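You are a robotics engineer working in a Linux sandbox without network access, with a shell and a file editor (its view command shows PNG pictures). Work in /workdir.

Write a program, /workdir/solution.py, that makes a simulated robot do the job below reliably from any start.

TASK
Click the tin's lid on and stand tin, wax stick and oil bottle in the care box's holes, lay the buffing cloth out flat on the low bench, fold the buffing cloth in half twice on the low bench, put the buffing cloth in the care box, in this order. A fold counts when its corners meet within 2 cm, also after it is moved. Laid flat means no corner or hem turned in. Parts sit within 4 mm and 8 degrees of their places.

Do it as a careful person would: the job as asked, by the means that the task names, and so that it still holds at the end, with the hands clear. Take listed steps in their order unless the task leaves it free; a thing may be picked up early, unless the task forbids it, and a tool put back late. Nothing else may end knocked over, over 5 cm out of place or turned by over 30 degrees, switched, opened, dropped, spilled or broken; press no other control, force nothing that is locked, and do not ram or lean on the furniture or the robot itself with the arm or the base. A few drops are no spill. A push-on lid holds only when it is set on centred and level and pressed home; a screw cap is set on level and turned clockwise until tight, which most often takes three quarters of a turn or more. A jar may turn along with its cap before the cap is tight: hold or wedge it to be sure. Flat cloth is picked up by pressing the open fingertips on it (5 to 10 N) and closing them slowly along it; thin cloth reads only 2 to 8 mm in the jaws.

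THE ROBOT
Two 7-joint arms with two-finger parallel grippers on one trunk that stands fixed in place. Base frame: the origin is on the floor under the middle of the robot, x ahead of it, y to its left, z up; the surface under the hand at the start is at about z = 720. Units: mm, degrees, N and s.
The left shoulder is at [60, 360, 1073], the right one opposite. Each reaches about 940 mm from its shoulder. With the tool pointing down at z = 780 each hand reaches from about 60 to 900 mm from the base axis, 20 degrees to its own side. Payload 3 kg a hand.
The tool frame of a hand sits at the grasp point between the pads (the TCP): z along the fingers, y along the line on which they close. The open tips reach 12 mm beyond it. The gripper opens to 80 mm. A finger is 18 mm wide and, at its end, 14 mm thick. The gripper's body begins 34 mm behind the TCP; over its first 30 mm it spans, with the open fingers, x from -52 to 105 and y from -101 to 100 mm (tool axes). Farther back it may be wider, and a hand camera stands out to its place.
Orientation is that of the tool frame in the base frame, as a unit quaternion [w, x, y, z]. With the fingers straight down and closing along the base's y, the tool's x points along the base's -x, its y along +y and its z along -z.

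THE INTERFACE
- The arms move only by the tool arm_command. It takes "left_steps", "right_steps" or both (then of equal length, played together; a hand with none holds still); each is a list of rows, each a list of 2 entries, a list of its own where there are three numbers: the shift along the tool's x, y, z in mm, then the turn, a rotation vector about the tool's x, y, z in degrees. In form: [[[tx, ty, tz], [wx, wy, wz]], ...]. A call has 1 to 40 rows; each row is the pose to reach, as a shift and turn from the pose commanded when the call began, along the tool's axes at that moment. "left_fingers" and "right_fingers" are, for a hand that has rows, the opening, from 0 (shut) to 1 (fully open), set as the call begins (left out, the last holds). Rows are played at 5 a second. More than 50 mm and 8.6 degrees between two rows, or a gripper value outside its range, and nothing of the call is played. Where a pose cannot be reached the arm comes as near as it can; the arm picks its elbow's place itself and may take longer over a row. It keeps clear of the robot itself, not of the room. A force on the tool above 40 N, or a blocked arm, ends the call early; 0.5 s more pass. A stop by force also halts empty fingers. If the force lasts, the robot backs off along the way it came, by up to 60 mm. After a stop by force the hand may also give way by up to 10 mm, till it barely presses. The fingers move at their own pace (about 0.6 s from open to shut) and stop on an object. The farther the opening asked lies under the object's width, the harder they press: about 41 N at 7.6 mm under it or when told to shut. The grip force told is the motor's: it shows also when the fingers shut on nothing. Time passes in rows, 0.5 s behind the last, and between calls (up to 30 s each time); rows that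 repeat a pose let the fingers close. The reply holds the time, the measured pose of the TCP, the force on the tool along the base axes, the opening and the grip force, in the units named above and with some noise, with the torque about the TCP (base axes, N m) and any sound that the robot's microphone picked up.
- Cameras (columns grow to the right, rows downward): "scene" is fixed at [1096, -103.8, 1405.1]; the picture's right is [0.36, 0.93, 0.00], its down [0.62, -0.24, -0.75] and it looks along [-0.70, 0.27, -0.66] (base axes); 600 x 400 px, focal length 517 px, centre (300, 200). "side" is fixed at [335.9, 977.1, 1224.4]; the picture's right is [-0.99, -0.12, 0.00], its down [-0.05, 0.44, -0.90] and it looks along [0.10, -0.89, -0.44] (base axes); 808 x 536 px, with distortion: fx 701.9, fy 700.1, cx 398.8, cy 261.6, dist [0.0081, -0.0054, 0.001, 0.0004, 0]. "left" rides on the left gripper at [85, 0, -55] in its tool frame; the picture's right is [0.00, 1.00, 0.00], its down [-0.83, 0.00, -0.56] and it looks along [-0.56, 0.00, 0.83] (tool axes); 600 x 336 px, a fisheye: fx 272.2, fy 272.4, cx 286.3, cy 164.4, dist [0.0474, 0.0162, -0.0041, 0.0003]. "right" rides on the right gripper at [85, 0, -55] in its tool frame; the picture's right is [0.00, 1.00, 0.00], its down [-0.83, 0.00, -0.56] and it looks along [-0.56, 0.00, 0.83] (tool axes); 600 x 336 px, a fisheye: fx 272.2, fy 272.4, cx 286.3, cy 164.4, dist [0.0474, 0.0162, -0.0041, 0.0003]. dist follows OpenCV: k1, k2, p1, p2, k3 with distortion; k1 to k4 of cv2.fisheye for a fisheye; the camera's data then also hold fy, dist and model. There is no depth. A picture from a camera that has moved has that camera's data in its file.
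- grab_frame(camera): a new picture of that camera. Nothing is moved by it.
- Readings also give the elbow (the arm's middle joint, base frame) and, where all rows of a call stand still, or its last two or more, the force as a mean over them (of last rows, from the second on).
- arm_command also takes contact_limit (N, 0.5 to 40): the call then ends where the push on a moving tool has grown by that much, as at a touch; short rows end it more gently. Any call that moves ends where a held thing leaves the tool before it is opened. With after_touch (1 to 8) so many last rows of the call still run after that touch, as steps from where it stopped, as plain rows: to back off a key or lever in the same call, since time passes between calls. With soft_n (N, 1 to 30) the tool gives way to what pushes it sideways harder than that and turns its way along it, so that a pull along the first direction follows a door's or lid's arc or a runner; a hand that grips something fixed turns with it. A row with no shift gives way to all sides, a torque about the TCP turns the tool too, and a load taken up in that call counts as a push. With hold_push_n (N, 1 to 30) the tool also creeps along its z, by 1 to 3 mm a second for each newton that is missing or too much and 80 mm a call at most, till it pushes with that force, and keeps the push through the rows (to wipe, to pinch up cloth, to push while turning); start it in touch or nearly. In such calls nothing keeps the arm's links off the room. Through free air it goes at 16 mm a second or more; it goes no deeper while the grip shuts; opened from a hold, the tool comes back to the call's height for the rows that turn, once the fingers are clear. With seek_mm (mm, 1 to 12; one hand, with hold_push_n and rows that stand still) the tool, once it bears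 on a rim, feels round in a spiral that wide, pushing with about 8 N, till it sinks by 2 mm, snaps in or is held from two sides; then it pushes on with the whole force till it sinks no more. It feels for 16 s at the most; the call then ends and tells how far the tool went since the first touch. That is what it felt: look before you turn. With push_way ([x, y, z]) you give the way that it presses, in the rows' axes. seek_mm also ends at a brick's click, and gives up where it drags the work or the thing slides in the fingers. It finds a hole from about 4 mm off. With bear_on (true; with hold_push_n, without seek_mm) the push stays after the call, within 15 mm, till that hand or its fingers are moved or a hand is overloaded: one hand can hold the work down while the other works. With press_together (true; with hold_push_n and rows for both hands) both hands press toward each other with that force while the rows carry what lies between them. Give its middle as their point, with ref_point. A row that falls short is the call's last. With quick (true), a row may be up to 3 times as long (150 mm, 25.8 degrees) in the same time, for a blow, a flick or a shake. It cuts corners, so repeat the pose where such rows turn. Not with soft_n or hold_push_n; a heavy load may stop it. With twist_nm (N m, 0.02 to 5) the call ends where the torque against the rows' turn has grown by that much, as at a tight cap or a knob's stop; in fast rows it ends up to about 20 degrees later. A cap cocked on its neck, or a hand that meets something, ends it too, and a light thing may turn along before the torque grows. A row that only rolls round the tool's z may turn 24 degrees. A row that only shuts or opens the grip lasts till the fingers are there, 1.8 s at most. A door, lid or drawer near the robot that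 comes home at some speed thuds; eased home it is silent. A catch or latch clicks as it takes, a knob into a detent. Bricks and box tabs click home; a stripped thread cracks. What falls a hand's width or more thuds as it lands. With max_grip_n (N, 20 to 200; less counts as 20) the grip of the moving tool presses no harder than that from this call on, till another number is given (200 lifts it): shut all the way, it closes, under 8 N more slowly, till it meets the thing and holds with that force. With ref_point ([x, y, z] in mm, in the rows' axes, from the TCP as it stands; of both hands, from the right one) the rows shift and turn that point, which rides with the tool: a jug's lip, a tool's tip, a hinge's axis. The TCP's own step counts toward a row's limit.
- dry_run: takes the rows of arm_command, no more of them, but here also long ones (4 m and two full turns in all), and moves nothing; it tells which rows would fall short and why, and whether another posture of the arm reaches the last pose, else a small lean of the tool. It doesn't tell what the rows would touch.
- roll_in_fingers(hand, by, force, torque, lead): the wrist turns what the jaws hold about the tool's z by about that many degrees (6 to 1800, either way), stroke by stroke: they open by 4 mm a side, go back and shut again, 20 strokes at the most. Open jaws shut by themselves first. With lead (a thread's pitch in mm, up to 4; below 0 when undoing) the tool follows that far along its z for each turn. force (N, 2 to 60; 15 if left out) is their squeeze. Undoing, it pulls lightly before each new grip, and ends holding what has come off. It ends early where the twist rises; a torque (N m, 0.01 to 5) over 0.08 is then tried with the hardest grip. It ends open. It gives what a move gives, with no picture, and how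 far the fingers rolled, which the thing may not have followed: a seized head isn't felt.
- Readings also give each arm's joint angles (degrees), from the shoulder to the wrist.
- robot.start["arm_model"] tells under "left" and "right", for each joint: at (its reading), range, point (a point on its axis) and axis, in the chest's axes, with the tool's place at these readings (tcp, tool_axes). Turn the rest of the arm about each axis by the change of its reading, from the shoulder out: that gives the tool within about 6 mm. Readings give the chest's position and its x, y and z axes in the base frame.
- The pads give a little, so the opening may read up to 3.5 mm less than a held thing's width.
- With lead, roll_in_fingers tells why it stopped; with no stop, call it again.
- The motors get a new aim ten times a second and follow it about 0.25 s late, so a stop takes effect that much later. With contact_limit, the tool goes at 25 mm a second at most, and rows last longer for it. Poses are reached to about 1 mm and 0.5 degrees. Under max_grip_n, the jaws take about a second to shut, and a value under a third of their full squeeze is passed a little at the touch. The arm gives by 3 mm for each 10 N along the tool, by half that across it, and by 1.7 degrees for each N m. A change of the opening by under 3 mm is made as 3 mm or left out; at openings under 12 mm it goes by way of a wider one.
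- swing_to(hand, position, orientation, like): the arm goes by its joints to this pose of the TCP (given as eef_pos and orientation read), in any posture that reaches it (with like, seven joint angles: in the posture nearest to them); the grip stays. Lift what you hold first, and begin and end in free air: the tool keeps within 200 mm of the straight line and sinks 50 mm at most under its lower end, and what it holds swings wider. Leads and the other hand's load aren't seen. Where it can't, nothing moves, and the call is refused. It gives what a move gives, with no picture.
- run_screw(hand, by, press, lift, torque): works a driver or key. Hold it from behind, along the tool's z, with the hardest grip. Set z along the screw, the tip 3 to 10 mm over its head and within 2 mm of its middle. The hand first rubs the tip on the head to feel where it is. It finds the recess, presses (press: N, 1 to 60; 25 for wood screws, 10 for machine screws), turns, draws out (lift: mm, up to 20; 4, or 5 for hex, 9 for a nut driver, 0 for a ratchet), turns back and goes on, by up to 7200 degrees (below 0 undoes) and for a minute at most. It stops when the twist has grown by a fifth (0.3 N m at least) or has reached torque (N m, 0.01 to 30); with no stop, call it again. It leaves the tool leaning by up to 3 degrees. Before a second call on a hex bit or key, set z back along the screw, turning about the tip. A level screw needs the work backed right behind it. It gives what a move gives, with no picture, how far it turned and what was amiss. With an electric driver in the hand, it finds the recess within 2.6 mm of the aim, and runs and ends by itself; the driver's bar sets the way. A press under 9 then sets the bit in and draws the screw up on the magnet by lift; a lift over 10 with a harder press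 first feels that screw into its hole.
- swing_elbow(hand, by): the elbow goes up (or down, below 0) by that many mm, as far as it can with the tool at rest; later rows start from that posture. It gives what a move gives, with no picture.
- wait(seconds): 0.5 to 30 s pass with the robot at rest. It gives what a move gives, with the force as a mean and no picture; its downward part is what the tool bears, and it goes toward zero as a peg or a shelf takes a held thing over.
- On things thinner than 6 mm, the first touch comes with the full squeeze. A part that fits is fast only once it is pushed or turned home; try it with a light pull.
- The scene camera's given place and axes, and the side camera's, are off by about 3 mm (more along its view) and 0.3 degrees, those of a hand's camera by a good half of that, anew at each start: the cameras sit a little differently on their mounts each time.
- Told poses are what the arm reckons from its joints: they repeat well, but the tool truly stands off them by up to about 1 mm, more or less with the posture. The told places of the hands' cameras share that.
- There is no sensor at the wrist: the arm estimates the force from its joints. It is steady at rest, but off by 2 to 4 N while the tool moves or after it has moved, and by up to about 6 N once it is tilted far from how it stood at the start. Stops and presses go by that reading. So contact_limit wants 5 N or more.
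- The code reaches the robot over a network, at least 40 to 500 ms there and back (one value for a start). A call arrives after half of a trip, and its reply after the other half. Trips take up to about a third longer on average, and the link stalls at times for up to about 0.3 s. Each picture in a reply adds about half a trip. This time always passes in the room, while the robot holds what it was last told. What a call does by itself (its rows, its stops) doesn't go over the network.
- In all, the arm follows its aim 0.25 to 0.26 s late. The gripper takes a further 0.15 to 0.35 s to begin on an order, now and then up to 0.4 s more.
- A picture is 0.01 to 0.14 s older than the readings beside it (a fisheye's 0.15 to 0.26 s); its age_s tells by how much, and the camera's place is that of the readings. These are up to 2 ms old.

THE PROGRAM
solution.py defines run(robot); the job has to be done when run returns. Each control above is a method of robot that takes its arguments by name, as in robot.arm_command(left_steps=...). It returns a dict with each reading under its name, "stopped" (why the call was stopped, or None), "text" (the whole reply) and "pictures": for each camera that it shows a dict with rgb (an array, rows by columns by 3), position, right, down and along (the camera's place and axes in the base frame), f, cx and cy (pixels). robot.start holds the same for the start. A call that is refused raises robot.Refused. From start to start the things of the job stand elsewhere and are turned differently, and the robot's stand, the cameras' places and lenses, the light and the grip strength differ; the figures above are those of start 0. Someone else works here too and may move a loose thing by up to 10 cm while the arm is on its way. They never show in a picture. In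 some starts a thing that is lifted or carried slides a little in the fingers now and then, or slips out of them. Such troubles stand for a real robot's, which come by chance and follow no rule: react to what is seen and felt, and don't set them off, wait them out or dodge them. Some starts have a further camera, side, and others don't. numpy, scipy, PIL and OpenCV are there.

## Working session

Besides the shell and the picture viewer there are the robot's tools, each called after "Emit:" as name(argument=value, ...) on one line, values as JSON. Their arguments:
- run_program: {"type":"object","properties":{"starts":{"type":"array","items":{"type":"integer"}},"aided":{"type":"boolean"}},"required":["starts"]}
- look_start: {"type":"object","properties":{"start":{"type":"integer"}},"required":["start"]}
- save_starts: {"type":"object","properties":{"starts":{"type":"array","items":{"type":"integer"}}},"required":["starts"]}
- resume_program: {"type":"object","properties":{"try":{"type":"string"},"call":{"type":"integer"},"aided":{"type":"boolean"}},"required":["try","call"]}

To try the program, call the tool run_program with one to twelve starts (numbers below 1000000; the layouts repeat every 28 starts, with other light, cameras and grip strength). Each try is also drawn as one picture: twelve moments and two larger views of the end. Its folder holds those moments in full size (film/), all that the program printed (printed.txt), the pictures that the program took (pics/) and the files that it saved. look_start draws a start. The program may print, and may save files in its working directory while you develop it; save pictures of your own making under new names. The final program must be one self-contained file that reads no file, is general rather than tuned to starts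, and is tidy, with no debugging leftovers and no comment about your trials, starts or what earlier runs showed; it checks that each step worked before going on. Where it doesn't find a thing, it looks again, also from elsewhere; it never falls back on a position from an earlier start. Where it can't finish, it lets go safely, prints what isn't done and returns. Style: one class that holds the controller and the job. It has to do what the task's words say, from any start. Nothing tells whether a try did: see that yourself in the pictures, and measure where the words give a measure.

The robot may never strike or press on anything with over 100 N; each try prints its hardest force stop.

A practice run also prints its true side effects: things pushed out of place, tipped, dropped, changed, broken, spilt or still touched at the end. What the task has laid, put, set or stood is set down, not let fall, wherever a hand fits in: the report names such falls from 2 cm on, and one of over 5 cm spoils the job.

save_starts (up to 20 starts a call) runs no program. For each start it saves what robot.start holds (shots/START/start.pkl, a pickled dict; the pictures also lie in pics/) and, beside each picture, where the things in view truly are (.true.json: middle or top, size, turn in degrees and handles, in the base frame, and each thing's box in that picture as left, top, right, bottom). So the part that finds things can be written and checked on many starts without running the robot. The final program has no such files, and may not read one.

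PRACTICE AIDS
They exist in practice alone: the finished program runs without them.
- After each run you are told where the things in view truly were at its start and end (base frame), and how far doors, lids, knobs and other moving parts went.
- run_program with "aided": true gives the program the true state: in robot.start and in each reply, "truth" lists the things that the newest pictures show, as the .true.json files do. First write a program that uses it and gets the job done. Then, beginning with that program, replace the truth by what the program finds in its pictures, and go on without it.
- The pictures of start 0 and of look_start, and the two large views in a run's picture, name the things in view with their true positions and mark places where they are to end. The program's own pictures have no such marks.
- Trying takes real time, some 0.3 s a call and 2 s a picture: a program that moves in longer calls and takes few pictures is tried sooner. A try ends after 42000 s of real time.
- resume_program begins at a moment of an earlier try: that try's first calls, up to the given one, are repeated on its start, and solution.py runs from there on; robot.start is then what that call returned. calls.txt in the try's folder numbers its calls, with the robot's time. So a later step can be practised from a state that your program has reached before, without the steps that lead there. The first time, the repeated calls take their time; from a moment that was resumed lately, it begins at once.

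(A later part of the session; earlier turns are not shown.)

```bash
cd /workdir; cat src/h_cloth.py
```

```text
    # ---------------------------------------------------------------- handling the cloth

    def free_edge(self):
        """The y from which on the cloth lies well clear of the board."""
        return max(self.in_box(x, 270, 0)[1] for x in (-135, 135)) + 22

    def see_cloth(self):
        """The outline of the cloth, from high above it."""
        self.unwind('left')
        pictures = []
        for x, y in ((70, 410), (0, 50), (230, 200), (150, 650)):
            pictures.append(self.overlook(self.bench + (x, y, 0), 470))
            try:
                middle = cloth_outline(pictures, self.bench + (130, 350, 0), 600, 3).mean(0)
                break
            except RuntimeError:
                self.park('right')
        else:
            raise RuntimeError('the cloth was not found')
        if middle[1] < self.bench[1] + 330:
            self.park('right')
        middle[2] = terrain(self.box, middle) + 2
        pictures.append(self.overlook(middle - (0, 85, 0), 470))
        return cloth_outline(pictures, middle, 420, 1, middle[2])

    def holds_cloth(self, hand, least=1):
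        return least < self.opening(hand) < 25

    @staticmethod
    def reaching(hand, point, side, least=0):
        """A hand at a point with its camera to one side, leaning no more than its reach asks.
        Low down it leans only so that both fingertips stay level."""
        toward = azimuth(point[:2] - SHOULDER[hand]) + (180 if extension(hand, (point, tool(side))) < 400 else 0)
        level = side + 180 if least else toward + wrap(side - toward, 180)
        toward = level + wrap(toward - level) * np.clip((point[2] - 765) / 60, 0, 1)
        for lean in range(least, 25 if point[2] < 765 else 80, 2):
            pose = point, tool(side, lean, toward)
            if (228 if point[2] < RIM else 255) < extension(hand, pose) < 703:
                break
        return pose

    def line(self, right, span, along=90):
        """Both hands with the cloth between them, the left one so far from the right toward an azimuth."""
        return {'right': self.reaching('right', right, along + 180, 18 if span < 200 else 0),
                'left': self.reaching('left', right + span * heading(along), along)}

    def lifted(self, hands, by):
        return {hand: raised(self.aim[hand], by) for hand in hands}

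    def press_on(self, poses, width):
        """Sets the fingertips on the cloth, and presses lightly."""
        self.move({hand: raised(pose, 42) for hand, pose in poses.items()},
                  {hand: raised(pose, 2) for hand, pose in poses.items()}, step=30, fingers=dict.fromkeys(poses, width))
        self.stay(poses, 6, hold_push_n=8)

    def pinch(self, poses, width, drift=None):
        """Presses the open fingertips on the cloth and shuts them. With a drift given they shut step by step,
        while the hands go so far for each millimetre that a finger does."""
        self.press_on(poses, width)
        for opening in () if drift is None else (*np.arange(width - 7, 11.0, -7), 0):
            self.move({hand: (at(point + drift * (width - opening) / 2, self.aim[hand][0][2]), axes)
                       for hand, (point, axes) in poses.items()},
                      rest=1, fingers=dict.fromkeys(poses, float(opening)), hold_push_n=8)
        if self.stay(poses, 2, 0, hold_push_n=8):
            self.stay(poses, 2, 0, hold_push_n=8)
        self.move(self.lifted(poses, 18), step=9, fingers=dict.fromkeys(poses, 0))
        log('    pinched', width, [self.opening(hand) for hand in poses])  #D

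    def let_go(self, hands, width, press=False):
        """Opens the fingers and lifts them off. If they press meanwhile, they spread the pleat that they held."""
        if press:
            self.stay(hands, 4, hold_push_n=6)
        try:
            self.stay(hands, 2, width)
        except RuntimeError:
            self.move(self.lifted(hands, 8))
            self.stay(hands, 2, width)
        self.move(self.lifted(hands, 70), step=20)

    def hem_pose(self, hand, hem, along, inset, z, layers=1):
        """A hand's pose so far along a hem and inside it. The hem is given by the way into the cloth across it,
        the way along it, and one end or both: from that end, or from the middle."""
        inward, onward, ends = hem
        point = np.mean(ends, 0) + along * onward + inset * inward
        point[1] = max(point[1], self.free_edge() - 8)
        return self.reaching(hand, at(point, z), azimuth(-inward), 18 if layers > 1 and hand == 'right' else 0)

    def look_at_hems(self, hems, layers=1):
        """Hovers over the hems, and corrects their ends."""
        self.move({hand: raised(self.hem_pose(hand, hem, 25 * (len(hem[2]) == 1), INSET + 6, BENCH, layers), 108)
                   for hand, hem in hems.items()}, rest=2, fingers=dict.fromkeys(hems, 60))
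        self.raise_elbows()
        for hand, (inward, onward, ends) in hems.items():
            picture = self.picture(hand)
            for k, end in enumerate(ends):
                ends[k] = corner(cloth_outline([picture], end, 75, 1), azimuth((2 * k - 1) * onward - inward)).point
                if np.linalg.norm(ends[k] - end) > 45:
                    raise RuntimeError('the cloth is no longer in its place')

    def take_hems(self, hems, along=PLEAT / 2 + 8, width=PLEAT, layers=1, drift=None):
        """Pinches hems, closing along them. Several plies are taken at the very edge, so that they cannot fan out;
        the jaws' opening tells whether more than one of the open plies on the left has been caught."""
        insets = dict.fromkeys(hems, INSET) if layers == 1 else {'left': 17, 'right': 9}
        for deeper in (0, 4, 8):
            self.look_at_hems(hems, layers)
            self.pinch({hand: self.hem_pose(hand, hem, along, insets[hand] + deeper, BENCH + 12 + 2 * layers, layers)
                        for hand, hem in hems.items()}, width, drift)
            for hand in hems if layers > 1 else ():  #D
                self.picture(hand)  #D
                log('    grip', dev_rel())  #D
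            hems = {hand: hem for hand, hem in hems.items()
                    if not self.holds_cloth(hand, 3.2 if layers == 2 and hand == 'left' else 1)}
            if not hems:
                return
            self.let_go(hems, width)
        raise RuntimeError('the cloth cannot be pinched')

    @staticmethod
    def side_hems(corners):
        across = unit(corners[1] - corners[0] + (corners[2] - corners[3] if len(corners) > 2 else 0))
        onward = np.cross(across, UP)
        return {'right': (across, onward, list(corners[::3])), 'left': (-across, onward, list(corners[1:3]))}

    def take_sides(self, corners, *how):
        """Both hands pinch the cloth's sides: next to the near corners, or in the middle if all four are given.
        Tells how far apart they hold it, and toward which azimuth."""
        self.take_hems(self.side_hems(corners), *how)
        tips = {hand: position + 6 * axes[:, 2] for hand, (position, axes) in self.aim.items()}
        return np.linalg.norm(tips['left'] - tips['right']), azimuth(tips['left'] - tips['right'])

    def lay(self, end, way, path, span, along=90, first=()):
        """Lets the hanging cloth down so that it trails flat behind the hands, which go toward an azimuth
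        till the right one is at the given end."""
        legs = []
        for above, before in path:
            point = end + above * UP - before * heading(way)
            inward = heading(way) * np.sign((SHOULDER['right'] - point[:2]) @ heading(way)[:2])
            reach = np.interp(point[2], (760, 850, 950), (835, 885, 912))
            back = next((d for d in range(0, 400, 3)
                         if np.linalg.norm((point + d * inward)[:2] - SHOULDER['right']) < reach), 0)
            legs.append(self.line(point + back * inward, span, along))
        self.raise_elbows(['left'])
        self.move(*first, legs[0], step=35, rest=2)
        if not all(self.holds_cloth(hand) for hand in SHOULDER):
            raise RuntimeError('the cloth has slipped out')
        self.raise_elbows()
        self.move(*legs[1:], step=25)

    def farthest(self, reach):
        """The right hand's greatest x along the free edge."""
        return SHOULDER['right'][0] + np.sqrt(max(reach ** 2 - (self.free_edge() + INSET - SHOULDER['right'][1]) ** 2, 0))

    def withdraw_right(self):
        position, axes = self.aim['right']
        apart = self.reaching('right', at(position - (0, 40, 0), max(position[2], 900)), azimuth(axes[:, 0]))
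        away = at((430, min(self.bench[1] - 20, position[1])), 1020)
        left, turned = self.aim['left']
        aside = max(300 - np.linalg.norm((left - position)[:2]), 0) * unit(at(left - position, 0))
        lifted = {'right': self.reaching('right', at(position, max(position[2], 890)), azimuth(axes[:, 0])),
                  'left': self.reaching('left', at(left + aside, max(left[2], 890)), azimuth(turned[:, 0]))}
        self.move(lifted, {'right': apart}, {'right': (away, tool(260))})
        self.unwind('right')

    def trail_cloth(self, hand):
        """Lays the cloth down trailing from one hand, so that its lowest corner comes to lie far out."""
        other = 'left' if hand == 'right' else 'right'
        position = self.aim[hand][0]
        self.move({hand: self.reaching(hand, at(position, max(position[2], 980)), azimuth(self.aim[hand][1][:, 0])),
                   other: self.aim[other]}, fingers={other: 80})
        self.raise_elbows()
        if hand == 'right':
            self.move({'left': (at(SHOULDER['left'] + (400, 330), 1150), tool(120))})
        else:
            self.withdraw_right()
        y = self.free_edge() + (40 if hand == 'right' else 170)
        near, far = self.near_end(400)[0], self.farthest(880) - 30
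        self.move(*({hand: self.reaching(hand, at((x, y), z), 270 if hand == 'right' else 90)}
                    for x, z in ((far - 60, 1170), (far, 1080), (near + 60, 920), (near, BENCH + 40))), step=35)
        self.let_go([hand], 60)

    def drop_cloth(self):
        """After a step with the cloth has failed: lays down what is held of it, and frees the hands.
        Tells whether it was laid down trailing."""
        trailed = False
        try:
            self.stay(SHOULDER, 2)
            hand = next((hand for hand in ('right', 'left') if self.holds_cloth(hand)), None)
            if hand and max(position[2] for position, _ in self.aim.values()) > RIM + 20:
                self.trail_cloth(hand)
                trailed = True
            elif min(position[2] for position, _ in self.aim.values()) < RIM + 20:
                self.let_go(list(SHOULDER), 24)
            self.withdraw_right()
        except RuntimeError as error:
            log('ERROR (drop)', error)  #D
            self.free_hands()
        return trailed

    def free_hands(self):
        """Lowers what is held, lets go and parks both arms, whatever has gone wrong."""
        for hand in SHOULDER:
            if self.holds_cloth(hand) and self.aim[hand][0][2] > RIM + 20:
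                self.attempt(self.move, {hand: (at(self.aim[hand][0], RIM), self.aim[hand][1])}, contact_limit=8)
            self.attempt(self.stay, [hand], 2, 60)
        for hand in ('right', 'left') * 2:
            self.attempt(self.park, hand)

    # ---------------------------------------------------------------- laying the cloth flat

    def hang_up(self, outline, handle):
        """The left hand takes the cloth by its edge, as near to a point as it can, and holds it up."""
        poses = []
        if outline[:, 1].min() < self.bench[1] + 200:
            self.park('right')
        for end in sorted(outline[::12], key=lambda point: np.linalg.norm((point - handle)[:2])):
            near = outline[np.linalg.norm(outline - end, axis=1) < 25]
            inward = np.cross(at(np.linalg.svd(near[:, :2] - near[:, :2].mean(0))[2][0], 0), UP)
            if cv2.pointPolygonTest(outline[:, :2].astype(np.float32), (end + 10 * inward)[:2].tolist(), False) < 0:
                inward = -inward
            point = at(end + 18 * inward, terrain(self.box, end + 18 * inward) + 15)
            x, y, _ = point - self.bench
            if x > -160 and y < 690 and 330 < np.linalg.norm(point[:2] - SHOULDER['left']) < 770:
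                poses.append((point, tool(120 + wrap(azimuth(inward) - 120, 180))))
        pose = next(filter(None, (self.choose('left', None, poses[k:k + 4], 50, poses[k][0][2] - 15)
                                  for k in range(0, len(poses), 4))), None)
        if pose is None:
            raise RuntimeError('the left hand cannot get at the cloth')
        log('    handle', handle[:2].round(), 'taken', pose[0][:2].round())  #D
        self.move({'left': (at(pose[0], 900), pose[1])})
        self.pinch({'left': pose}, PLEAT)
        if not self.holds_cloth('left'):
            raise RuntimeError('the cloth was missed')
        top = at((480, 350), 1400)
        self.move({'left': raised(self.aim['left'], 150)},
                  {'left': (top, tool(90)), 'right': self.facing(at(top, 1080), 370)}, rest=2, fingers={'right': 80})
        self.raise_elbows(['left'])

    @staticmethod
    def facing(point, distance):
        """The pose from which the right camera looks level at a point, toward the left."""
        axes = tool(275, 56, 95)
        return point - axes @ (distance * CAMERA_ALONG + CAMERA_AT), axes

    def catch_lowest_corner(self):
        """The right hand takes the lowest tip of the hanging cloth, which is a corner; tells how low it hung."""
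        top, picture = self.aim['left'][0], self.picture('right')
        sight = lowest_sight(picture)
        tip = picture['position'] + sight * np.linalg.norm((top - picture['position'])[:2]) / np.linalg.norm(sight[:2])
        lift = np.clip(985 - tip[2], -120, 60)
        tip = tip + lift * UP
        self.move({'left': raised(self.aim['left'], lift), 'right': self.facing(tip, 250)}, rest=2)
        for _ in range(3):
            pictures = [self.look('right', self.facing(tip + (x, 0, 0), 250)) for x in (0, -90, 90)]
            origins, sights = np.array([p['position'] for p in pictures]), np.array([lowest_sight(p) for p in pictures])
            tip, miss = meeting(origins, sights)
            tip[2] = (origins + sights * np.einsum('ij,ij->i', tip - origins, sights)[:, None])[:, 2].min()
            log('    tip', tip.round(), 'miss %.1f' % miss, dev_tip(tip))  #D
            if np.linalg.norm((tip - top)[:2]) > 160 or tip[2] < 900:
                break
            grip, axes = tip + 13 * UP + 3 * heading(90), tool(270, 90, 90)
            self.move({'right': (grip - 110 * heading(90), axes)}, {'right': (grip, axes)}, step=30)
            self.stay(['right'], 3, 0)
            if self.holds_cloth('right'):
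                return np.linalg.norm(self.aim['left'][0] - grip)
            self.move({'right': (grip - 130 * heading(90), axes)}, fingers={'right': 80})
        raise RuntimeError('the lowest corner of the cloth was not caught')

    def near_end(self, hang):
        """Where the right hand ends when it lays cloth toward the robot: as far out as its reach allows."""
        x = np.clip(self.farthest(912) - hang - 45, self.bench[0] - 135, 480)
        return np.array([x, self.free_edge() + INSET, BENCH + 17])

    def take_next_corner(self, length):
        """Lays the cloth down between both hands, so that a second corner points outward, and takes that."""
        span = length - 15
        along = 90 - np.degrees(np.arccos(min(375 / span, 1)))
        self.lay(self.near_end(330) + 25 * UP, 180, taut(300, 370), span, along)
        self.let_go(['left'], 80)
        held = at(self.aim['right'][0], BENCH + 2)
        middle = held + 200 * heading(along) + 200 * heading(along - 90)
        outline = cloth_outline([self.look('left', self.viewpoint(middle, 420, 90, 20))], middle, 300, 2)
        apex = corner(outline, along - 110)
        log('    apex', apex.point.round(), 'from held %.0f' % np.linalg.norm(held - apex.point), 'length %.0f' % length)  #D
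        if not (190 if apex.clean else 220) < np.linalg.norm(held - apex.point) < 390:
            raise RuntimeError('no neighbouring corner came out')
        hem = unit(held - apex.point)
        self.take_hems({'left': (hem, np.cross(hem, UP), [apex.point])})

    def lay_outward(self):
        """Stretches the held hem and lets the cloth down away from the robot, so that its free corners lie near.
        The far part is left folded back widely, because a wide flap falls open again and a narrow one does not."""
        y = self.free_edge() + INSET + 6
        span = np.clip(np.linalg.norm(self.aim['left'][0] - self.aim['right'][0]) - 15, 240, 285)
        self.move(self.lifted(SHOULDER, 50), self.line(at((460, y), 850), span), step=35)
        self.raise_elbows(['left'])
        self.move(self.line(at((460, y), BENCH + 362), span), step=35, rest=1)
        self.move({'left': (self.aim['left'][0] + (0, 340 - span, 0), self.aim['left'][1])}, step=5, contact_limit=5)
        span = self.aim['left'][0][1] - self.aim['right'][0][1] - 10
        log('    span %.0f' % span)  #D
        self.lay(np.array([np.clip(self.farthest(835), self.bench[0] + 110, 695), y, BENCH + 37]), 0, SWEEP, span)
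        self.let_go(list(SHOULDER), 60)

    def lay_inward(self):
        """Lets the cloth down toward the robot, so that it lies flat but for the held hem."""
        hang, span = CLOTH - PLEAT - 8, CLOTH - 2 * INSET + 2
        self.lay(self.near_end(hang), 180, taut(hang, hang + 45), span, first=[self.lifted(SHOULDER, 90)])
        self.let_go(list(SHOULDER), PLEAT, press=True)

    def smooth(self, corners):
        """Presses on the near corners and draws them out, which pulls the ridges out of the cloth."""
        hems = self.side_hems(corners[:2])
        self.look_at_hems(hems)
        poses = {hand: self.hem_pose(hand, hem, 14, 13, BENCH + 14) for hand, hem in hems.items()}
        point = poses['left'][0]
        if np.linalg.norm(point[:2] - SHOULDER['left']) < 490:
            poses['left'] = point + UP, tool(90, 10, azimuth(SHOULDER['left'] - point[:2]))
        self.stay(SHOULDER, 2, 0)
        self.press_on(poses, 0)
        room = min(self.aim[hand][0][0] for hand in SHOULDER) - self.bench[0] + 180
        pull = np.clip(CLOTH + 8 - sides(corners)[1::2].min(), 0, max(room, 10))
        out = (CLOTH - np.linalg.norm(hems['left'][2][0] - hems['right'][2][0])) / 2 + 4
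        log('    smooth pull %.0f out %.0f' % (pull, out))  #D
        self.move({hand: (self.aim[hand][0] - pull * onward - out * inward, self.aim[hand][1])
                   for hand, (inward, onward, _) in hems.items()}, step=6, rest=1, hold_push_n=6)
        self.move(self.lifted(SHOULDER, 15), step=15)
        self.let_go(list(SHOULDER), 30)

    def flatten(self, trailed):
        """Lays the cloth flat, and gives its corners. Each round improves on the last, or begins anew by hanging it up."""
        done = []
        while self.reading['clock'] < PATIENCE:
            outline = self.see_cloth()
            corners, stray = quad(outline)
            shortest, share = sides(corners).min(), area(outline) / CLOTH ** 2
            log('  sheet area %.2f' % share, sides(corners).round(), 'stray %.0f' % stray, done[-1:], dev_cloth())  #D
            smoothed = done[-2:].count('smooth')
            if shortest > (343 if smoothed < 2 else 337) and stray < 8:
                return corners
            DEV.enough()  #D
            right, left = corner(outline, 225), corner(outline, 135)
            near = left.point - right.point
            width = np.linalg.norm(near) * (share > 0.5 and abs(azimuth(near) - 90) < 25)
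            try:
                if shortest > 290 and stray < 25 and smoothed < 2 and done[-1:] != ['out']:
                    done.append('smooth')
                    self.smooth(corners)
                elif done[-1:] == ['out'] and right.clean and left.clean and 334 < width < 364:
                    self.take_sides([right.point, left.point])
                    done.append('in')
                    self.lay_inward()
                elif 235 < width < 375 and done.count('out') < 3 + done.count('in') // 2:
                    self.take_sides([right.point, left.point])
                    done.append('out')
                    self.lay_outward()
                else:
                    if share < 0.35 and shortest > 140 and stray < 22:
                        handle = corners[2] + 110 * unit(corners[3] - corners[2])
                    elif trailed:
                        handle = corner(outline, 0).point - (100, 0, 0)
                    elif done:
                        handle = left.point - 140 * unit(near) if left.clean else right.point + 140 * unit(near)
                    else:
                        handle = outline.mean(0)
                    done, trailed = [], False
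                    self.hang_up(outline, handle)
                    self.take_next_corner(self.catch_lowest_corner())
                    self.lay_outward()
                    done = ['out']
                self.withdraw_right()
            except RuntimeError as error:
                log('ERROR', error)  #D
                trailed = self.drop_cloth()
                done = [] if trailed else done + ['out'] * (done[-1:] == ['out'])
        raise RuntimeError('the cloth does not come to lie flat')

    # ---------------------------------------------------------------- folding the cloth and putting it in

    def tip_over(self, way):
        """Opens the fingers on the standing crease, and sweeps it over toward an azimuth."""
        self.stay(SHOULDER, 2, 24)
        self.move(*({hand: (position + far * heading(way) + high * UP, axes) for hand, (position, axes) in self.aim.items()}
                    for far, high in ((10, 10), (32, 12))), step=8)
        self.move(self.lifted(SHOULDER, 60), step=20)

    def press_crease(self, way, ground):
        """Lets go of the standing crease, strokes it over toward an azimuth and presses it flat, which evens the plies."""
        held = dict(self.aim)

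        def poses(far, high):
            return {hand: (at(position + far * heading(way), ground + 12 + high), axes) for hand, (position, axes) in held.items()}
        self.stay(SHOULDER, 2, 22)
        self.move(poses(0, 48), step=15)
        self.move(poses(-26, 48), rest=1, fingers=dict.fromkeys(SHOULDER, 0))
        self.move(poses(-26, 22), poses(4, 18), poses(13, 8), step=9)
        self.stay(SHOULDER, 4, hold_push_n=5)
        self.move(poses(13, 80), step=20)

    def leave(self, way, how, ground=BENCH):  #D
        if how == 'sweep': self.tip_over(way)  #D
        elif how == 'flat': self.press_crease(way, ground)  #D
        else: self.let_go(list(SHOULDER), 22)  #D

    def see_folded(self, middle, length, hand='left'):
        """The corners of the folded cloth, which has to be of the given length and half its own width."""
        side = 90 if hand == 'left' else 270
        picture = self.overlook(middle - 30 * heading(side), 240 + length / 2, side, hand)
        corners, stray = quad(cloth_outline([picture], middle, 320, 1, middle[2]))
        log('  == folded', length, sides(corners).round(), 'stray %.0f' % stray, dev_cloth() if length > 200 else dev_rel())  #D
        if abs(sides(corners) - (CLOTH / 2, length) * 2).max() > 28 or stray > 25:
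            raise RuntimeError('the cloth is not folded evenly')
        return corners

    def see_quartered(self, middle, hand='left'):
        """The corners of the cloth folded in four; its own corners, which lie far left, have to meet."""
        corners = self.see_folded(middle, CLOTH / 2, hand)
        picture = self.overlook(corners[2], 200, 90 if hand == 'left' else 270, hand)
        outline = cloth_outline([picture], corners[2], 70, 0.5, middle[2])
        spread = corner_spread(outline, azimuth(corners[2] - corners[0]))
        log('  == spread %.1f' % spread)  #D
        if spread > DEV.spread:
            raise RuntimeError('the corners of the cloth do not meet')
        return corners

    def fold_once(self, corners):
        """Lifts the flat cloth by its middle line, and lays it down doubled, lengthwise away from the robot."""
        span, along = CLOTH - 2 * INSET + 2, self.take_sides(corners, -1.5)[1]
        middle = (self.aim['left'][0] + self.aim['right'][0]) / 2
        first = [self.line(at(middle - span / 2 * heading(a), z), span, a)
                 for a, z in ((along, 830), (along, 935), (60, 935), (30, 935))]
        end = np.array([360, self.free_edge() + 26, BENCH + 21])
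        self.lay(end, 270, taut(155, 200) if DEV.path1 == 'taut' else STEEP * (1, 1.1), span, 0, first)
        self.leave(270, DEV.leave1)
        self.withdraw_right()
        return self.see_folded(at(end + (span / 2, 68, 0), BENCH + 3), CLOTH)

    def lay_quartered(self, span, along):
        first = [self.line(at(self.aim['right'][0], z), span, along) for z in (830, 945)]
        end = np.array([np.clip(self.farthest(890) - 175, 440, 520), self.free_edge() + INSET, BENCH + 25])
        self.lay(end, 180, STEEP * (1, 1.06), span, first=first)
        self.leave(180, DEV.leave2)
        self.withdraw_right()
        return self.see_quartered(at(end + (68, span / 2, 0), BENCH + 4))

    def fold_again(self, corners):
        """Lifts the halved cloth by its middle, and lays it down with the new crease toward the robot."""
        return self.lay_quartered(*self.take_sides(corners, 2, DEV.w2, 2, 0 * UP if DEV.slow else None))

    def take_spine(self, corners):
        drift = DEV.drift * unit(corners[2] - corners[1])
        return self.take_sides(corners[:2], DEV.w3 / 2 - 4, DEV.w3, 4, drift if DEV.drift else None)

    def put_in_box(self, corners):
        """Takes the folded cloth by its last crease, and lets it down flat into the box."""
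        self.find_box()
        self.unwind('left')
        self.move({'left': self.reaching('left', at(corners[1], 950), 90), 'right': (at((430, self.bench[1] - 20), 1020), tool(260))})
        span, along = self.take_spine(corners)
        end, yaw = self.in_box(-69, -42 - span / 2, FLOOR + 25), azimuth(self.box.axes[:, 0])
        first = [self.line(at(self.aim['right'][0] + (x, 0, 0), z), span, along) for x, z in ((40, 830), (60, 1025))]
        first.append(self.line(at(end + STEEP[0, 1] * heading(yaw), 1025), span, yaw + 90))
        self.lay(end, yaw + 180, STEEP, span, yaw + 90, first)
        self.leave(yaw + 180, DEV.leave3, FLOOR)
        self.move(self.lifted(SHOULDER, 70))
        self.move({'left': (at((500, self.bench[1] + 450), 1050), tool(110))})
        self.unwind('right')
        self.see_quartered(self.in_box(0, -39, FLOOR + 4), 'right')

    def pack_cloth(self):
        """Lays the cloth flat, folds it twice and puts it in; begins anew if one of these did not come out right."""
        trailed = False
        while True:
            try:
                corners = self.flatten(trailed)
                log('  == flat'); DEV.vary()  #D
                return self.put_in_box(DEV.practise(self.fold_again(self.fold_once(corners))))
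            except RuntimeError as error:
                log('ERROR', error)  #D
                DEV.enough()  #D
                trailed = self.drop_cloth()
                if self.reading['clock'] > PATIENCE:
                    raise
```

```bash
cd /workdir; cat dev/x1.py; cat src/z_dev.py; cat dev/c6.py
```

```text
def snap(job, note, hands=('left',)):
    for hand in hands: job.picture(hand)
    log('  == %s' % note, [job.opening(h) for h in SHOULDER], dev_rel(), '#%d' % DEV.n)
def xpinch(job, poses, width, push, drift=None, slack=0):
    job.move({h: raised(p, 42) for h, p in poses.items()}, {h: raised(p, 2) for h, p in poses.items()}, step=30, fingers=dict.fromkeys(poses, width))
    job.stay(poses, 6, hold_push_n=push)
    for opening in () if drift is None else (*np.arange(width - 9, 12.5, -9), 0):
        job.attempt(job.move, {h: (at(point + drift * (width - opening) / 2, job.aim[h][0][2]), axes) for h, (point, axes) in poses.items()},
                 rest=1, fingers=dict.fromkeys(poses, float(opening)), hold_push_n=push)
    if slack:
        job.stay(poses, 2, slack, hold_push_n=push); snap(job, 'half shut')
        job.move(job.lifted(poses, 3 + push * .3), rest=1); job.stay(poses, 3, 0)
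    elif job.stay(poses, 2, 0, hold_push_n=push): job.stay(poses, 2, 0, hold_push_n=push)
    job.move(job.lifted(poses, 18), step=9, fingers=dict.fromkeys(poses, 0))
def held(job):
    tips = {h: p + 6 * a[:, 2] for h, (p, a) in job.aim.items()}
    return np.linalg.norm(tips['left'] - tips['right']), azimuth(tips['left'] - tips['right'])
def sweep(job, way, h):
    job.stay(SHOULDER, 2, 24)
    job.move(*({hand: (p + far * heading(way) + high * UP, a) for hand, (p, a) in job.aim.items()} for far, high in ((10, 10), (12 + h, 12))), step=8)
    job.move(job.lifted(SHOULDER, 60), step=20)
def xlay(job, hang, h, steep=1.06):
    span, along = held(job)
    job.move(*[job.line(at(job.aim['right'][0], z), span, along) for z in (830, 945)], step=35, rest=3)
    snap(job, 'hanging')
    end = np.array([np.clip(job.farthest(890) - 175, 440, 520), job.free_edge() + INSET, BENCH + 25])
    job.lay(end, 180, STEEP * (1, steep) * hang / 150, span)
    snap(job, 'laid')
    return end, span
def xsee(job, end, span):
    job.withdraw_right()
    middle = at(end + (68, span / 2, 0), BENCH + 4)
    corners, stray = quad(cloth_outline([job.overlook(middle - 30 * heading(90), 327)], middle, 320, 1, middle[2]))
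    log('  == folded 175', sides(corners).round(), 'stray %.0f' % stray, dev_rel(), '#%d' % DEV.n)
    return corners
def spread():
    K = np.array(true('cloth')['own_corners'], float)
    return max(np.linalg.norm(a - b) for a in K for b in K)
def fold2(job, W=80, N=8, along=2, left=17, right=9, slack=0, steep=1.06):
    log('  == fold2', W, N, along, left, right, slack, steep)
    middle = at(job.aim['left'][0] + (0, 85, 0), BENCH + 3)
    corners = quad(cloth_outline([job.picture('left')], middle, 320, 1, middle[2]))[0]
    hems = job.side_hems(corners); job.look_at_hems(hems, 2)
    xpinch(job, {h: job.hem_pose(h, hem, along, {'left': left, 'right': right}[h], BENCH + 16, 2) for h, hem in hems.items()}, W, N, slack=slack)
    snap(job, 'grip', SHOULDER)
    end, span = xlay(job, 175 - W / 2, W / 2, steep)
    sweep(job, 180, W / 2)
    return xsee(job, end, span)
def spine(job, corners, W=48, N=8, nose=-4, drift=1, roll=0, left=17, right=9, steep=1.06, how='sweep'):
    log('  == spine', W, N, nose, drift, roll, left, right, steep, how)
    hems = job.side_hems(corners[:2]); job.look_at_hems(hems, 4); onward = hems['left'][1]
    poses = {h: job.hem_pose(h, hem, W / 2 + nose, {'left': left, 'right': right}[h], BENCH + 22, 4) for h, hem in hems.items()}
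    poses = {h: (p, turn(np.cross(onward, UP), roll) @ a) for h, (p, a) in poses.items()}
    xpinch(job, poses, W, N, drift * onward if drift else None)
    snap(job, 'grip', SHOULDER)
    end, span = xlay(job, 175 - W - max(nose, 0), W / 2, steep)
    if how == 'sweep': sweep(job, 180, W / 2 + 15)
    else:
        job.stay(SHOULDER, 4, hold_push_n=6); poses = dict(job.aim)
        for opening in (*np.arange(18, W - 3, 10), W):
            job.move({h: (at(p + (6 - opening) / 2 * heading(0), job.aim[h][0][2]), a) for h, (p, a) in poses.items()}, rest=1, fingers=dict.fromkeys(poses, float(opening)), hold_push_n=6)
        job.move(job.lifted(SHOULDER, 70), step=20)
    return xsee(job, end, span)
def run(robot):
    job, s = resumed(robot)
    try: plan(job)
    except Exception: log('FATAL', traceback.format_exc()[-500:])
def fixed(job, cam):
    reply = job.robot.grab_frame(camera=cam); DEV.n += 1; DEV.truth = reply.get('truth')
    pickle.dump({'pic': reply['pictures'][cam], 'truth': DEV.truth}, open(f'p{DEV.n:03d}_snap.pkl', 'wb'))
def umbrella(job, W=48, N=8, inset=9):
    middle = at(job.aim['left'][0] + (0, 85, 0), BENCH + 3)
    corners = quad(cloth_outline([job.picture('left')], middle, 320, 1, middle[2]))[0]
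    hem = job.side_hems(corners)['right']
    job.move({'left': (at((480, 420), 1000), tool(90))})
    pose = job.hem_pose('right', hem, 0, inset, BENCH + 16, 2)
    job.move({'right': raised(pose, 108)})
    xpinch(job, {'right': pose}, W, N); snap(job, 'grip', ['right'])
    top = at((560, 130), 1150)
    job.move({'right': (pose[0] + (0, 50, 150), pose[1])}, {'right': (top, tool(270))}, step=30, rest=4); snap(job, 'hang', ['right'])
    fixed(job, 'scene')
    def view(az, dist=260):
        axes = tool(az, 56, az + 180); point = top - (0, 0, 150)
        job.move({'left': (point - axes @ (dist * CAMERA_ALONG + CAMERA_AT), axes)}, rest=1, fingers={'left': 80}); snap(job, 'view %d' % az)
    view(90); job.attempt(view, 135)
    for side in (225, 180):
        job.move({'right': (top, tool(side))}, rest=3); snap(job, 'turned', ['right']); job.attempt(view, 90); fixed(job, 'scene')
    job.move({'right': (top, tool(180, 27, 180))}, rest=3); snap(job, 'tilted', ['right']); snap(job, 'tilted'); fixed(job, 'scene')
def take_end(job, corners, W, face, N=8, drift=0, roll=0, left=17, right=9, layers=2):
    """face: where the outer finger's inner face lies, inside (+) the near edge"""
    log('  == take_end', W, face, N, drift, roll, left, right)
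    hems = job.side_hems(corners[:2]); job.look_at_hems(hems, layers); onward = hems['left'][1]
    poses = {h: job.hem_pose(h, hem, W / 2 + face, {'left': left, 'right': right}[h], BENCH + 12 + 2 * layers, layers) for h, hem in hems.items()}
    poses = {h: (p, turn(np.cross(onward, UP), roll) @ a) for h, (p, a) in poses.items()}
    xpinch(job, poses, W, N, drift * onward if drift else None)
    snap(job, 'grip', SHOULDER)
    return {h: job.aim[h][0][1] - hems[h][2][0][1] for h in SHOULDER}
def first_view(job):
    middle = at(job.aim['left'][0] + (0, 85, 0), BENCH + 3)
    return quad(cloth_outline([job.picture('left')], middle, 320, 1, middle[2]))[0]
def cfold(job, W=48, face=6, N=8, drift=0, roll=0, left=17, right=9, back=28, how='press', xe=370):
    offs = take_end(job, first_view(job), W, face, N, drift, roll, left, right)
    span, along = held(job); y = job.aim['right'][0][1]
    hang = 350 - W - face + 12; upper = hang - 178
    job.move(*[job.line(at((x, y), z), span) for x, z in ((420, 830), (500, 960), (520, BENCH + hang + 25))], step=35)
    job.lay(np.array([xe + 175, y, BENCH + upper]), 0, [(195, 205), (170, 185), (154, 146), (108, 118), (58, 73), (20, 25), (0, 0)], span)
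    job.stay(SHOULDER, 1)
    log('  == lower half', dev_rel())
    ends = {}
    for h, toward in (('right', 225), ('left', 135)):
        guess = at((xe, job.aim[h][0][1]), BENCH + 2)
        ends[h] = corner(cloth_outline([job.picture(h)], guess, 90, 1), toward).point
    log('  == ends', ends['right'].round(), ends['left'].round(), np.array(true('cloth')['own_corners']).astype(int).tolist())
    held_axes = {h: job.aim[h][1] for h in SHOULDER}
    def leg(above, before): return {h: job.reaching(h, at(ends[h] + (back + before, offs[h], 0), BENCH + 22 + above), 90 if h == 'left' else 270, 18 * (h == 'right')) for h in SHOULDER}
    job.move(leg(upper - 30, 110), leg(upper - 55, 60), leg(25, 18), leg(0, 0), step=20, rest=1)
    snap(job, 'over', SHOULDER)
    end = job.aim['right'][0] - (back - 20, 0, 0)
    if how == 'press':
        job.stay(SHOULDER, 5, hold_push_n=6); job.stay(SHOULDER, 2, W); snap(job, 'opened'); job.move(job.lifted(SHOULDER, 70), step=20)
    else: job.let_go(list(SHOULDER), 30)
    snap(job, 'released', SHOULDER)
    return xsee(job, end, span)
def where(job, note, cam='left'):
    job.picture(cam); K = np.array(true('cloth')['own_corners'], float); p = job.aim['left'][0]
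    log('  == %s' % note, p.round(), (K - (p[0], p[1], 720)).astype(int).tolist(), '#%d' % DEV.n)
def touchdowns(job, paths, W=48, face=6):
    take_end(job, first_view(job), W, face)
    span, along = held(job); y = job.aim['right'][0][1]; hang = 350 - W - face + 12
    job.move(*[job.line(at((x, y), z), span) for x, z in ((420, 830), (500, 960), (520, BENCH + hang + 45))], step=35)
    for path, step in paths:
        log('  == path', path, step)
        job.move(job.line(at((350, y), BENCH + hang + 40), span), step=35, rest=2); where(job, 'hang'); fixed(job, 'scene')
        job.move(*[job.line(at((350 + dx, y), BENCH + hang - drop), span) for drop, dx in path[:-2]], step=step); where(job, 'touch')
        job.move(*[job.line(at((350 + dx, y), BENCH + hang - drop), span) for drop, dx in path[-2:]], step=25); where(job, 'laid')
        job.move(job.line(at((450, y), BENCH + hang + 45), span), step=35)
def dfold(job, W=48, face=6, N=8, drift=0, roll=0, left=17, right=9, short=50, z=24, drag=0, opening=70, sweep=0):
    log('  == dfold', W, face, 'short', short, 'z', z, 'drag', drag, 'opening', opening, 'sweep', sweep)
    corners = first_view(job)
    offs = take_end(job, corners, W, face, N, drift, roll, left, right)
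    span, along = held(job); x0, y = job.aim['right'][0][:2]
    upper = 175 - W - face + 12
    if drag:
        job.move(job.line(at((x0, y), BENCH + 60), span), job.line(at((x0 + 150 - drag - 100, y), BENCH + upper + 10), span), step=20)
    job.move(job.line(at((x0 + 130 - drag, y), BENCH + upper + 5), span), step=20, rest=1)
    log('  == lifted', dev_rel())
    ends = {}
    for h, toward, k in (('right', 315, 3), ('left', 45, 2)):
        ends[h] = corner(cloth_outline([job.picture(h)], corners[k] - (drag + 15, 0, 0), 90, 1), toward).point
    log('  == ends', ends['right'].round(), ends['left'].round(), np.array(true('cloth')['own_corners']).astype(int).tolist())
    def leg(above, before): return {h: job.reaching(h, at(ends[h] + (-short - before, offs[h], 0), BENCH + z + above), 90 if h == 'left' else 270, 18 * (h == 'right')) for h in SHOULDER}
    job.move(leg(upper - 40, 80), leg(35, 25), leg(0, 0), step=20, rest=1)
    snap(job, 'over', SHOULDER)
    end = job.aim['right'][0] + (short - 150, 0, 0)
    job.stay(SHOULDER, 3, opening); snap(job, 'opened')
    if sweep: job.move({h: (p + (sweep, 0, 4), a) for h, (p, a) in job.aim.items()}, step=10)
    job.move(job.lifted(SHOULDER, 70), step=20)
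    snap(job, 'released', SHOULDER)
    return xsee(job, end, span)
def efold(job, W=34, face=-4, N=8, roll=4, left=19, right=18, short=35, z=26, far=540, opening=44, sweep=50, drift=1, apex=(160, 139), low=22):
    log('  == efold', W, face, 'short', short, 'z', z, 'far', far, 'opening', opening, 'sweep', sweep, 'apex', apex, 'right', right)
    corners = first_view(job)
    offs = take_end(job, corners, W, face, N, drift, roll, left, right)
    span, along = held(job); x0, y = job.aim['right'][0][:2]
    far = min(far, x0 + 315)
    high = np.interp(far - x0, (150, 191, 240, 266, 298, 320), (240, 200, 145, 110, 60, 20))
    job.move(job.line(at((x0, y), BENCH + 12 + high), span), job.line(at((far - 175, y), BENCH + 12 + 125), span), step=20, rest=1)
    log('  == lifted', dev_rel())
    end = corner(cloth_outline([job.picture('left')], at((far, corners[2][1]), BENCH + 2), 110, 1), 45).point
    other = corner(cloth_outline([job.picture('right')], at((far, corners[3][1]), BENCH + 8), 110, 1, BENCH + 8), 315).point
    log('  == ends', other.round(), end.round(), np.array(true('cloth')['own_corners']).astype(int).tolist())
    def leg(before, above): return job.line(at(end + (-before, offs['left'] - span, 0), BENCH + 12 + above), span)
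    job.move(leg(*apex), leg(95, 80), leg(short + 20, z + 9), leg(short, z - 12), step=18, rest=1)
    snap(job, 'over', SHOULDER)
    place = job.aim['right'][0] + (short - 150, 0, 0)
    job.stay(SHOULDER, 3, opening); snap(job, 'opened')
    if sweep:
        job.move(leg(short - 8, low - 12), leg(short - sweep, low - 12), step=10); snap(job, 'swept')
        job.stay(SHOULDER, 4, hold_push_n=5)
    job.move(job.lifted(SHOULDER, 70), step=20)
    snap(job, 'released', SHOULDER)
    return xsee(job, place, span)
def obox(job, corners, W=44, face=-4, N=8, roll=6, left=20, right=18, z=24, opening=44, how='lift', xe=62):
    log('  == obox', W, face, N, roll, left, right, z, opening, how)
    job.move({'left': job.reaching('left', at(corners[2], 950), 90), 'right': (at((430, job.bench[1] - 20), 1020), tool(260))})
    across = unit(corners[1] - corners[0] + corners[2] - corners[3]); back = -np.cross(across, UP)
    hems = {'right': (across, back, [corners[3]]), 'left': (-across, back, [corners[2]])}
    job.move({h: raised(job.hem_pose(h, hem, 25, 20, BENCH, 4), 108) for h, hem in hems.items()}, rest=2, fingers=dict.fromkeys(hems, 60))
    job.raise_elbows()
    for h, (inward, onward, ends) in hems.items():
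        ends[0] = corner(cloth_outline([job.picture(h)], ends[0], 75, 1, BENCH + 6), azimuth(-onward - inward)).point
    log('  == ends', hems['right'][2][0].round(), hems['left'][2][0].round(), np.array(true('cloth')['own_corners']).astype(int).tolist())
    poses = {h: job.hem_pose(h, hem, W / 2 + face, {'left': left, 'right': right}[h], BENCH + 20, 4) for h, hem in hems.items()}
    poses = {h: (p, turn(np.cross(back, UP), roll) @ a) for h, (p, a) in poses.items()}
    xpinch(job, poses, W, N, back)
    snap(job, 'grip', SHOULDER)
    span, along = held(job)
    end, yaw = job.in_box(xe, -42 - span / 2, FLOOR + z), azimuth(job.box.axes[:, 0])
    first = [job.line(at(job.aim['right'][0] + (x, 0, 0), zz), span, along) for x, zz in ((-40, 830), (-80, 1025))]
    first.append(job.line(at(end - STEEP[0, 1] * heading(yaw), 1025), span, yaw + 90))
    job.lay(end, yaw, STEEP * (140 / 150, 0.9), span, yaw + 90, first)
    snap(job, 'laid', SHOULDER)
    job.stay(SHOULDER, 3, opening); snap(job, 'opened')
    job.move(job.lifted(SHOULDER, 70), step=20)
    snap(job, 'released', SHOULDER)
    job.move(job.lifted(SHOULDER, 70)); job.move({'left': (at((500, job.bench[1] + 450), 1050), tool(110))}); job.unwind('right')
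    middle = job.in_box(0, -39, FLOOR + 4)
    corners, stray = quad(cloth_outline([job.overlook(middle - 30 * heading(270), 327, 270, 'right')], middle, 320, 1, middle[2]))
    log('  == boxed', sides(corners).round(), 'stray %.0f' % stray, dev_rel(), '#%d' % DEV.n)


import pickle, time, traceback
DEV = SimpleNamespace(n=0, truth=None, t=time.time())
TRUE = {'open tin': 'polish tin', 'tin': 'polish tin', 'lid': 'polish lid', 'stick': 'wax stick', 'bottle': 'oil bottle', 'cloth': 'buffing cloth', 'box': 'care box'}
def log(*a):
    with open('log.txt', 'a') as f: print(*a, file=f)
def true(name):
    for t in DEV.truth or []:
        if t['name'] == TRUE[name] and 'centre' in t: return t
def dev_call(job, paths, first, options):
    DEV.n += 1; r = job.reading; DEV.truth = r.get('truth')
    known = ('eef_pos', 'orientation', 'force', 'torque', 'opening', 'angles', 'elbow', 'chest', 'clock', 'text', 'pictures', 'truth', 'stopped', 'joints allow', 'stops so far')
    extra = {k: v for k, v in r.items() if not any(w in k for w in known)}
    for h, p in paths.items():
        pm, rm = job.pose(h); g = p[first:first + 40][-1]
        log(f'  #{DEV.n} {h[0]} t={r["clock"]} rt={time.time()-DEV.t:.0f} n={len(p)} {",".join(k[:6] for k in options)} at {pm.round()} err {(pm-g[0]).round(1)} {angle_between(rm, g[1]):.1f} F {np.round(r[h+"_contact_force"])} op {r[h+"_opening"]} J {np.round(r[h+"_joint angles"]).astype(int).tolist()} {r["stopped"] or ""} {extra or ""}')
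def dev_dry(job, hand, poses, reply):
    DEV.n += 1
    bad = [v for k, v in reply.items() if 'fall short' in k]
    if bad: log(f'  #{DEV.n} dry {hand} {poses[-1][0].round()} side {twist(hand, *poses[-1])[1]:.0f} FAIL', str(bad)[:140])
def dev_picture(job, hand, picture, reply):
    DEV.n += 1; DEV.truth = reply.get('truth')
    import inspect
    note = [f.function for f in inspect.stack()[2:5] if f.function not in ('look', '<listcomp>')][0]
    log(f'  #{DEV.n} picture {hand} {note}', ' '.join(f"{k[0]}{np.array(true(k)['centre']).astype(int).tolist()}/{true(k)['tilt']}" for k in ('tin', 'lid', 'stick', 'bottle') if true(k)) if not getattr(DEV, 'cloth', 0) else '')
    if getattr(DEV, 'cloth', 0) and true('cloth'): t = true('cloth'); log('     cloth', np.array(t['own_corners']).astype(int).tolist(), 'top', t['top_z'], 'open', t['lies_open'])
    pickle.dump({'pic': picture, 'truth': DEV.truth, 'white': job.white[hand], 'load': job.load and dict(vars(job.load)), 'last': {k: v for k, v in job.reading.items() if k not in ('pictures', 'text', 'arm_model')}}, open(f'p{DEV.n:03d}_{note}.pkl', 'wb'))
def dev_thing(job, name, pose, note):
    t = true(name)
    if pose is None: return log('   ', note, name, 'None')
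    log('   ', note, name, pose.middle.round(1), 'tilt %.0f az %.0f match %.2f' % (tilt(pose), azimuth(pose.axes[:, 2 if tilt(pose) > 1 else 0]), pose.match), t and f"err {(pose.middle - t['centre']).round(1)} true tilt {t['tilt']}")
def dev_cloth():
    t = true('cloth')
    if not t: return ''
    K = np.array(t['own_corners'], float)
    return 'TRUE open %.2f top %.0f sides %s diag %s z %s' % (t['lies_open'], t['top_z'], sides(K).round().astype(int).tolist(), np.linalg.norm(K[:2] - K[2:], axis=1).round().astype(int).tolist(), (K[:, 2] - 720).astype(int).tolist())
def dev_rel():
    t = true('cloth')
    if not t: return 'unseen'
    K = np.array(t['own_corners'], float); o = np.argsort(K[:, 2], kind='stable')
    return 'TRUE spread %.0f / %.0f' % tuple(max(np.linalg.norm((a - b)[:n]) for a in K for b in K) for n in (2, 3)) + ' %s top %d' % ((K - (*K[0, :2], 720)).round().astype(int).tolist(), t['top_z'])
def dev_tip(tip):
    t = true('cloth')
    if not t: return ''
    K = np.array(t['own_corners'], float); d = K - tip
    return 'true %s z %s' % (d[np.argmin(np.linalg.norm(d, axis=1))].round().astype(int).tolist(), np.sort(d[:, 2]).astype(int).tolist())

def run(robot):
    import os, re, random
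    m = re.search(r'start(\d+)', os.getcwd()); v = int(m.group(1)) if m else int(os.environ.get('V', 0))
    k = STARTS.index(v) if v in STARTS else v
    DEV.k = k - 5; DEV.spread = 36; DEV.j = k * 5
    def vary():
        DEV.k += 5; j = DEV.k
        DEV.w2 = (52, 58)[j % 2]; DEV.slow = j // 2 % 2; DEV.path1 = ('taut', 'steep')[(j // 4 + j) % 2]; DEV.leave1 = ('flat', 'sweep')[j % 3 == 2]
        DEV.leave2 = ('sweep', 'none', 'flat')[j % 3]
        log('  == variant', {k: x for k, x in vars(DEV).items() if k in ('w2', 'slow', 'path1', 'leave1', 'leave2')})
    def spine():
        DEV.j += 1; j = DEV.j
        DEV.w3, DEV.drift = ((36, 0), (30, 1), (28, 0), (40, 1))[j % 4]
        was = DEV.leave2
        DEV.leave2 = ('sweep', 'none', 'flat')[j % 3]; DEV.leave3 = ('flat', 'none')[j % 3 == 1]
        log('  == spine after', was, 'w3', DEV.w3, 'drift', DEV.drift, 'leave', DEV.leave2, DEV.leave3)
    def practise(corners):
        for _ in range(int(os.environ.get('REPS', 3))):
            enough(); spine()
            corners = job.lay_quartered(*job.take_spine(corners))
        spine(); log('  == to box')
        return corners
    def enough():
        if time.time() - DEV.t > LIMIT: raise TimeoutError('time')
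    DEV.enough, DEV.vary, DEV.practise = enough, vary, practise
    job = CareBoxJob(robot)
    try:
        job.take_stock()
        if not os.environ.get('NORIGID'):
            job.persist(job.close_tin)
            for name in HOLES: job.persist(job.stow, name)
    except Exception as e:
        log('FATAL', traceback.format_exc()[-500:])
        job.load = None; job.attempt(job.recover)
    DEV.cloth = 1
    try:
        for _ in range(int(os.environ.get('ROUNDS', 9))):
            job.pack_cloth(); log('  == boxed')
            job.park('right')
    except TimeoutError:
        log('FATAL time')
    except Exception as e:
        log('FATAL', traceback.format_exc()[-600:])
    job.free_hands()
STARTS = [196, 198, 200, 202, 204, 205, 207, 209, 213, 216, 218, 222]
LIMIT = 8400
```

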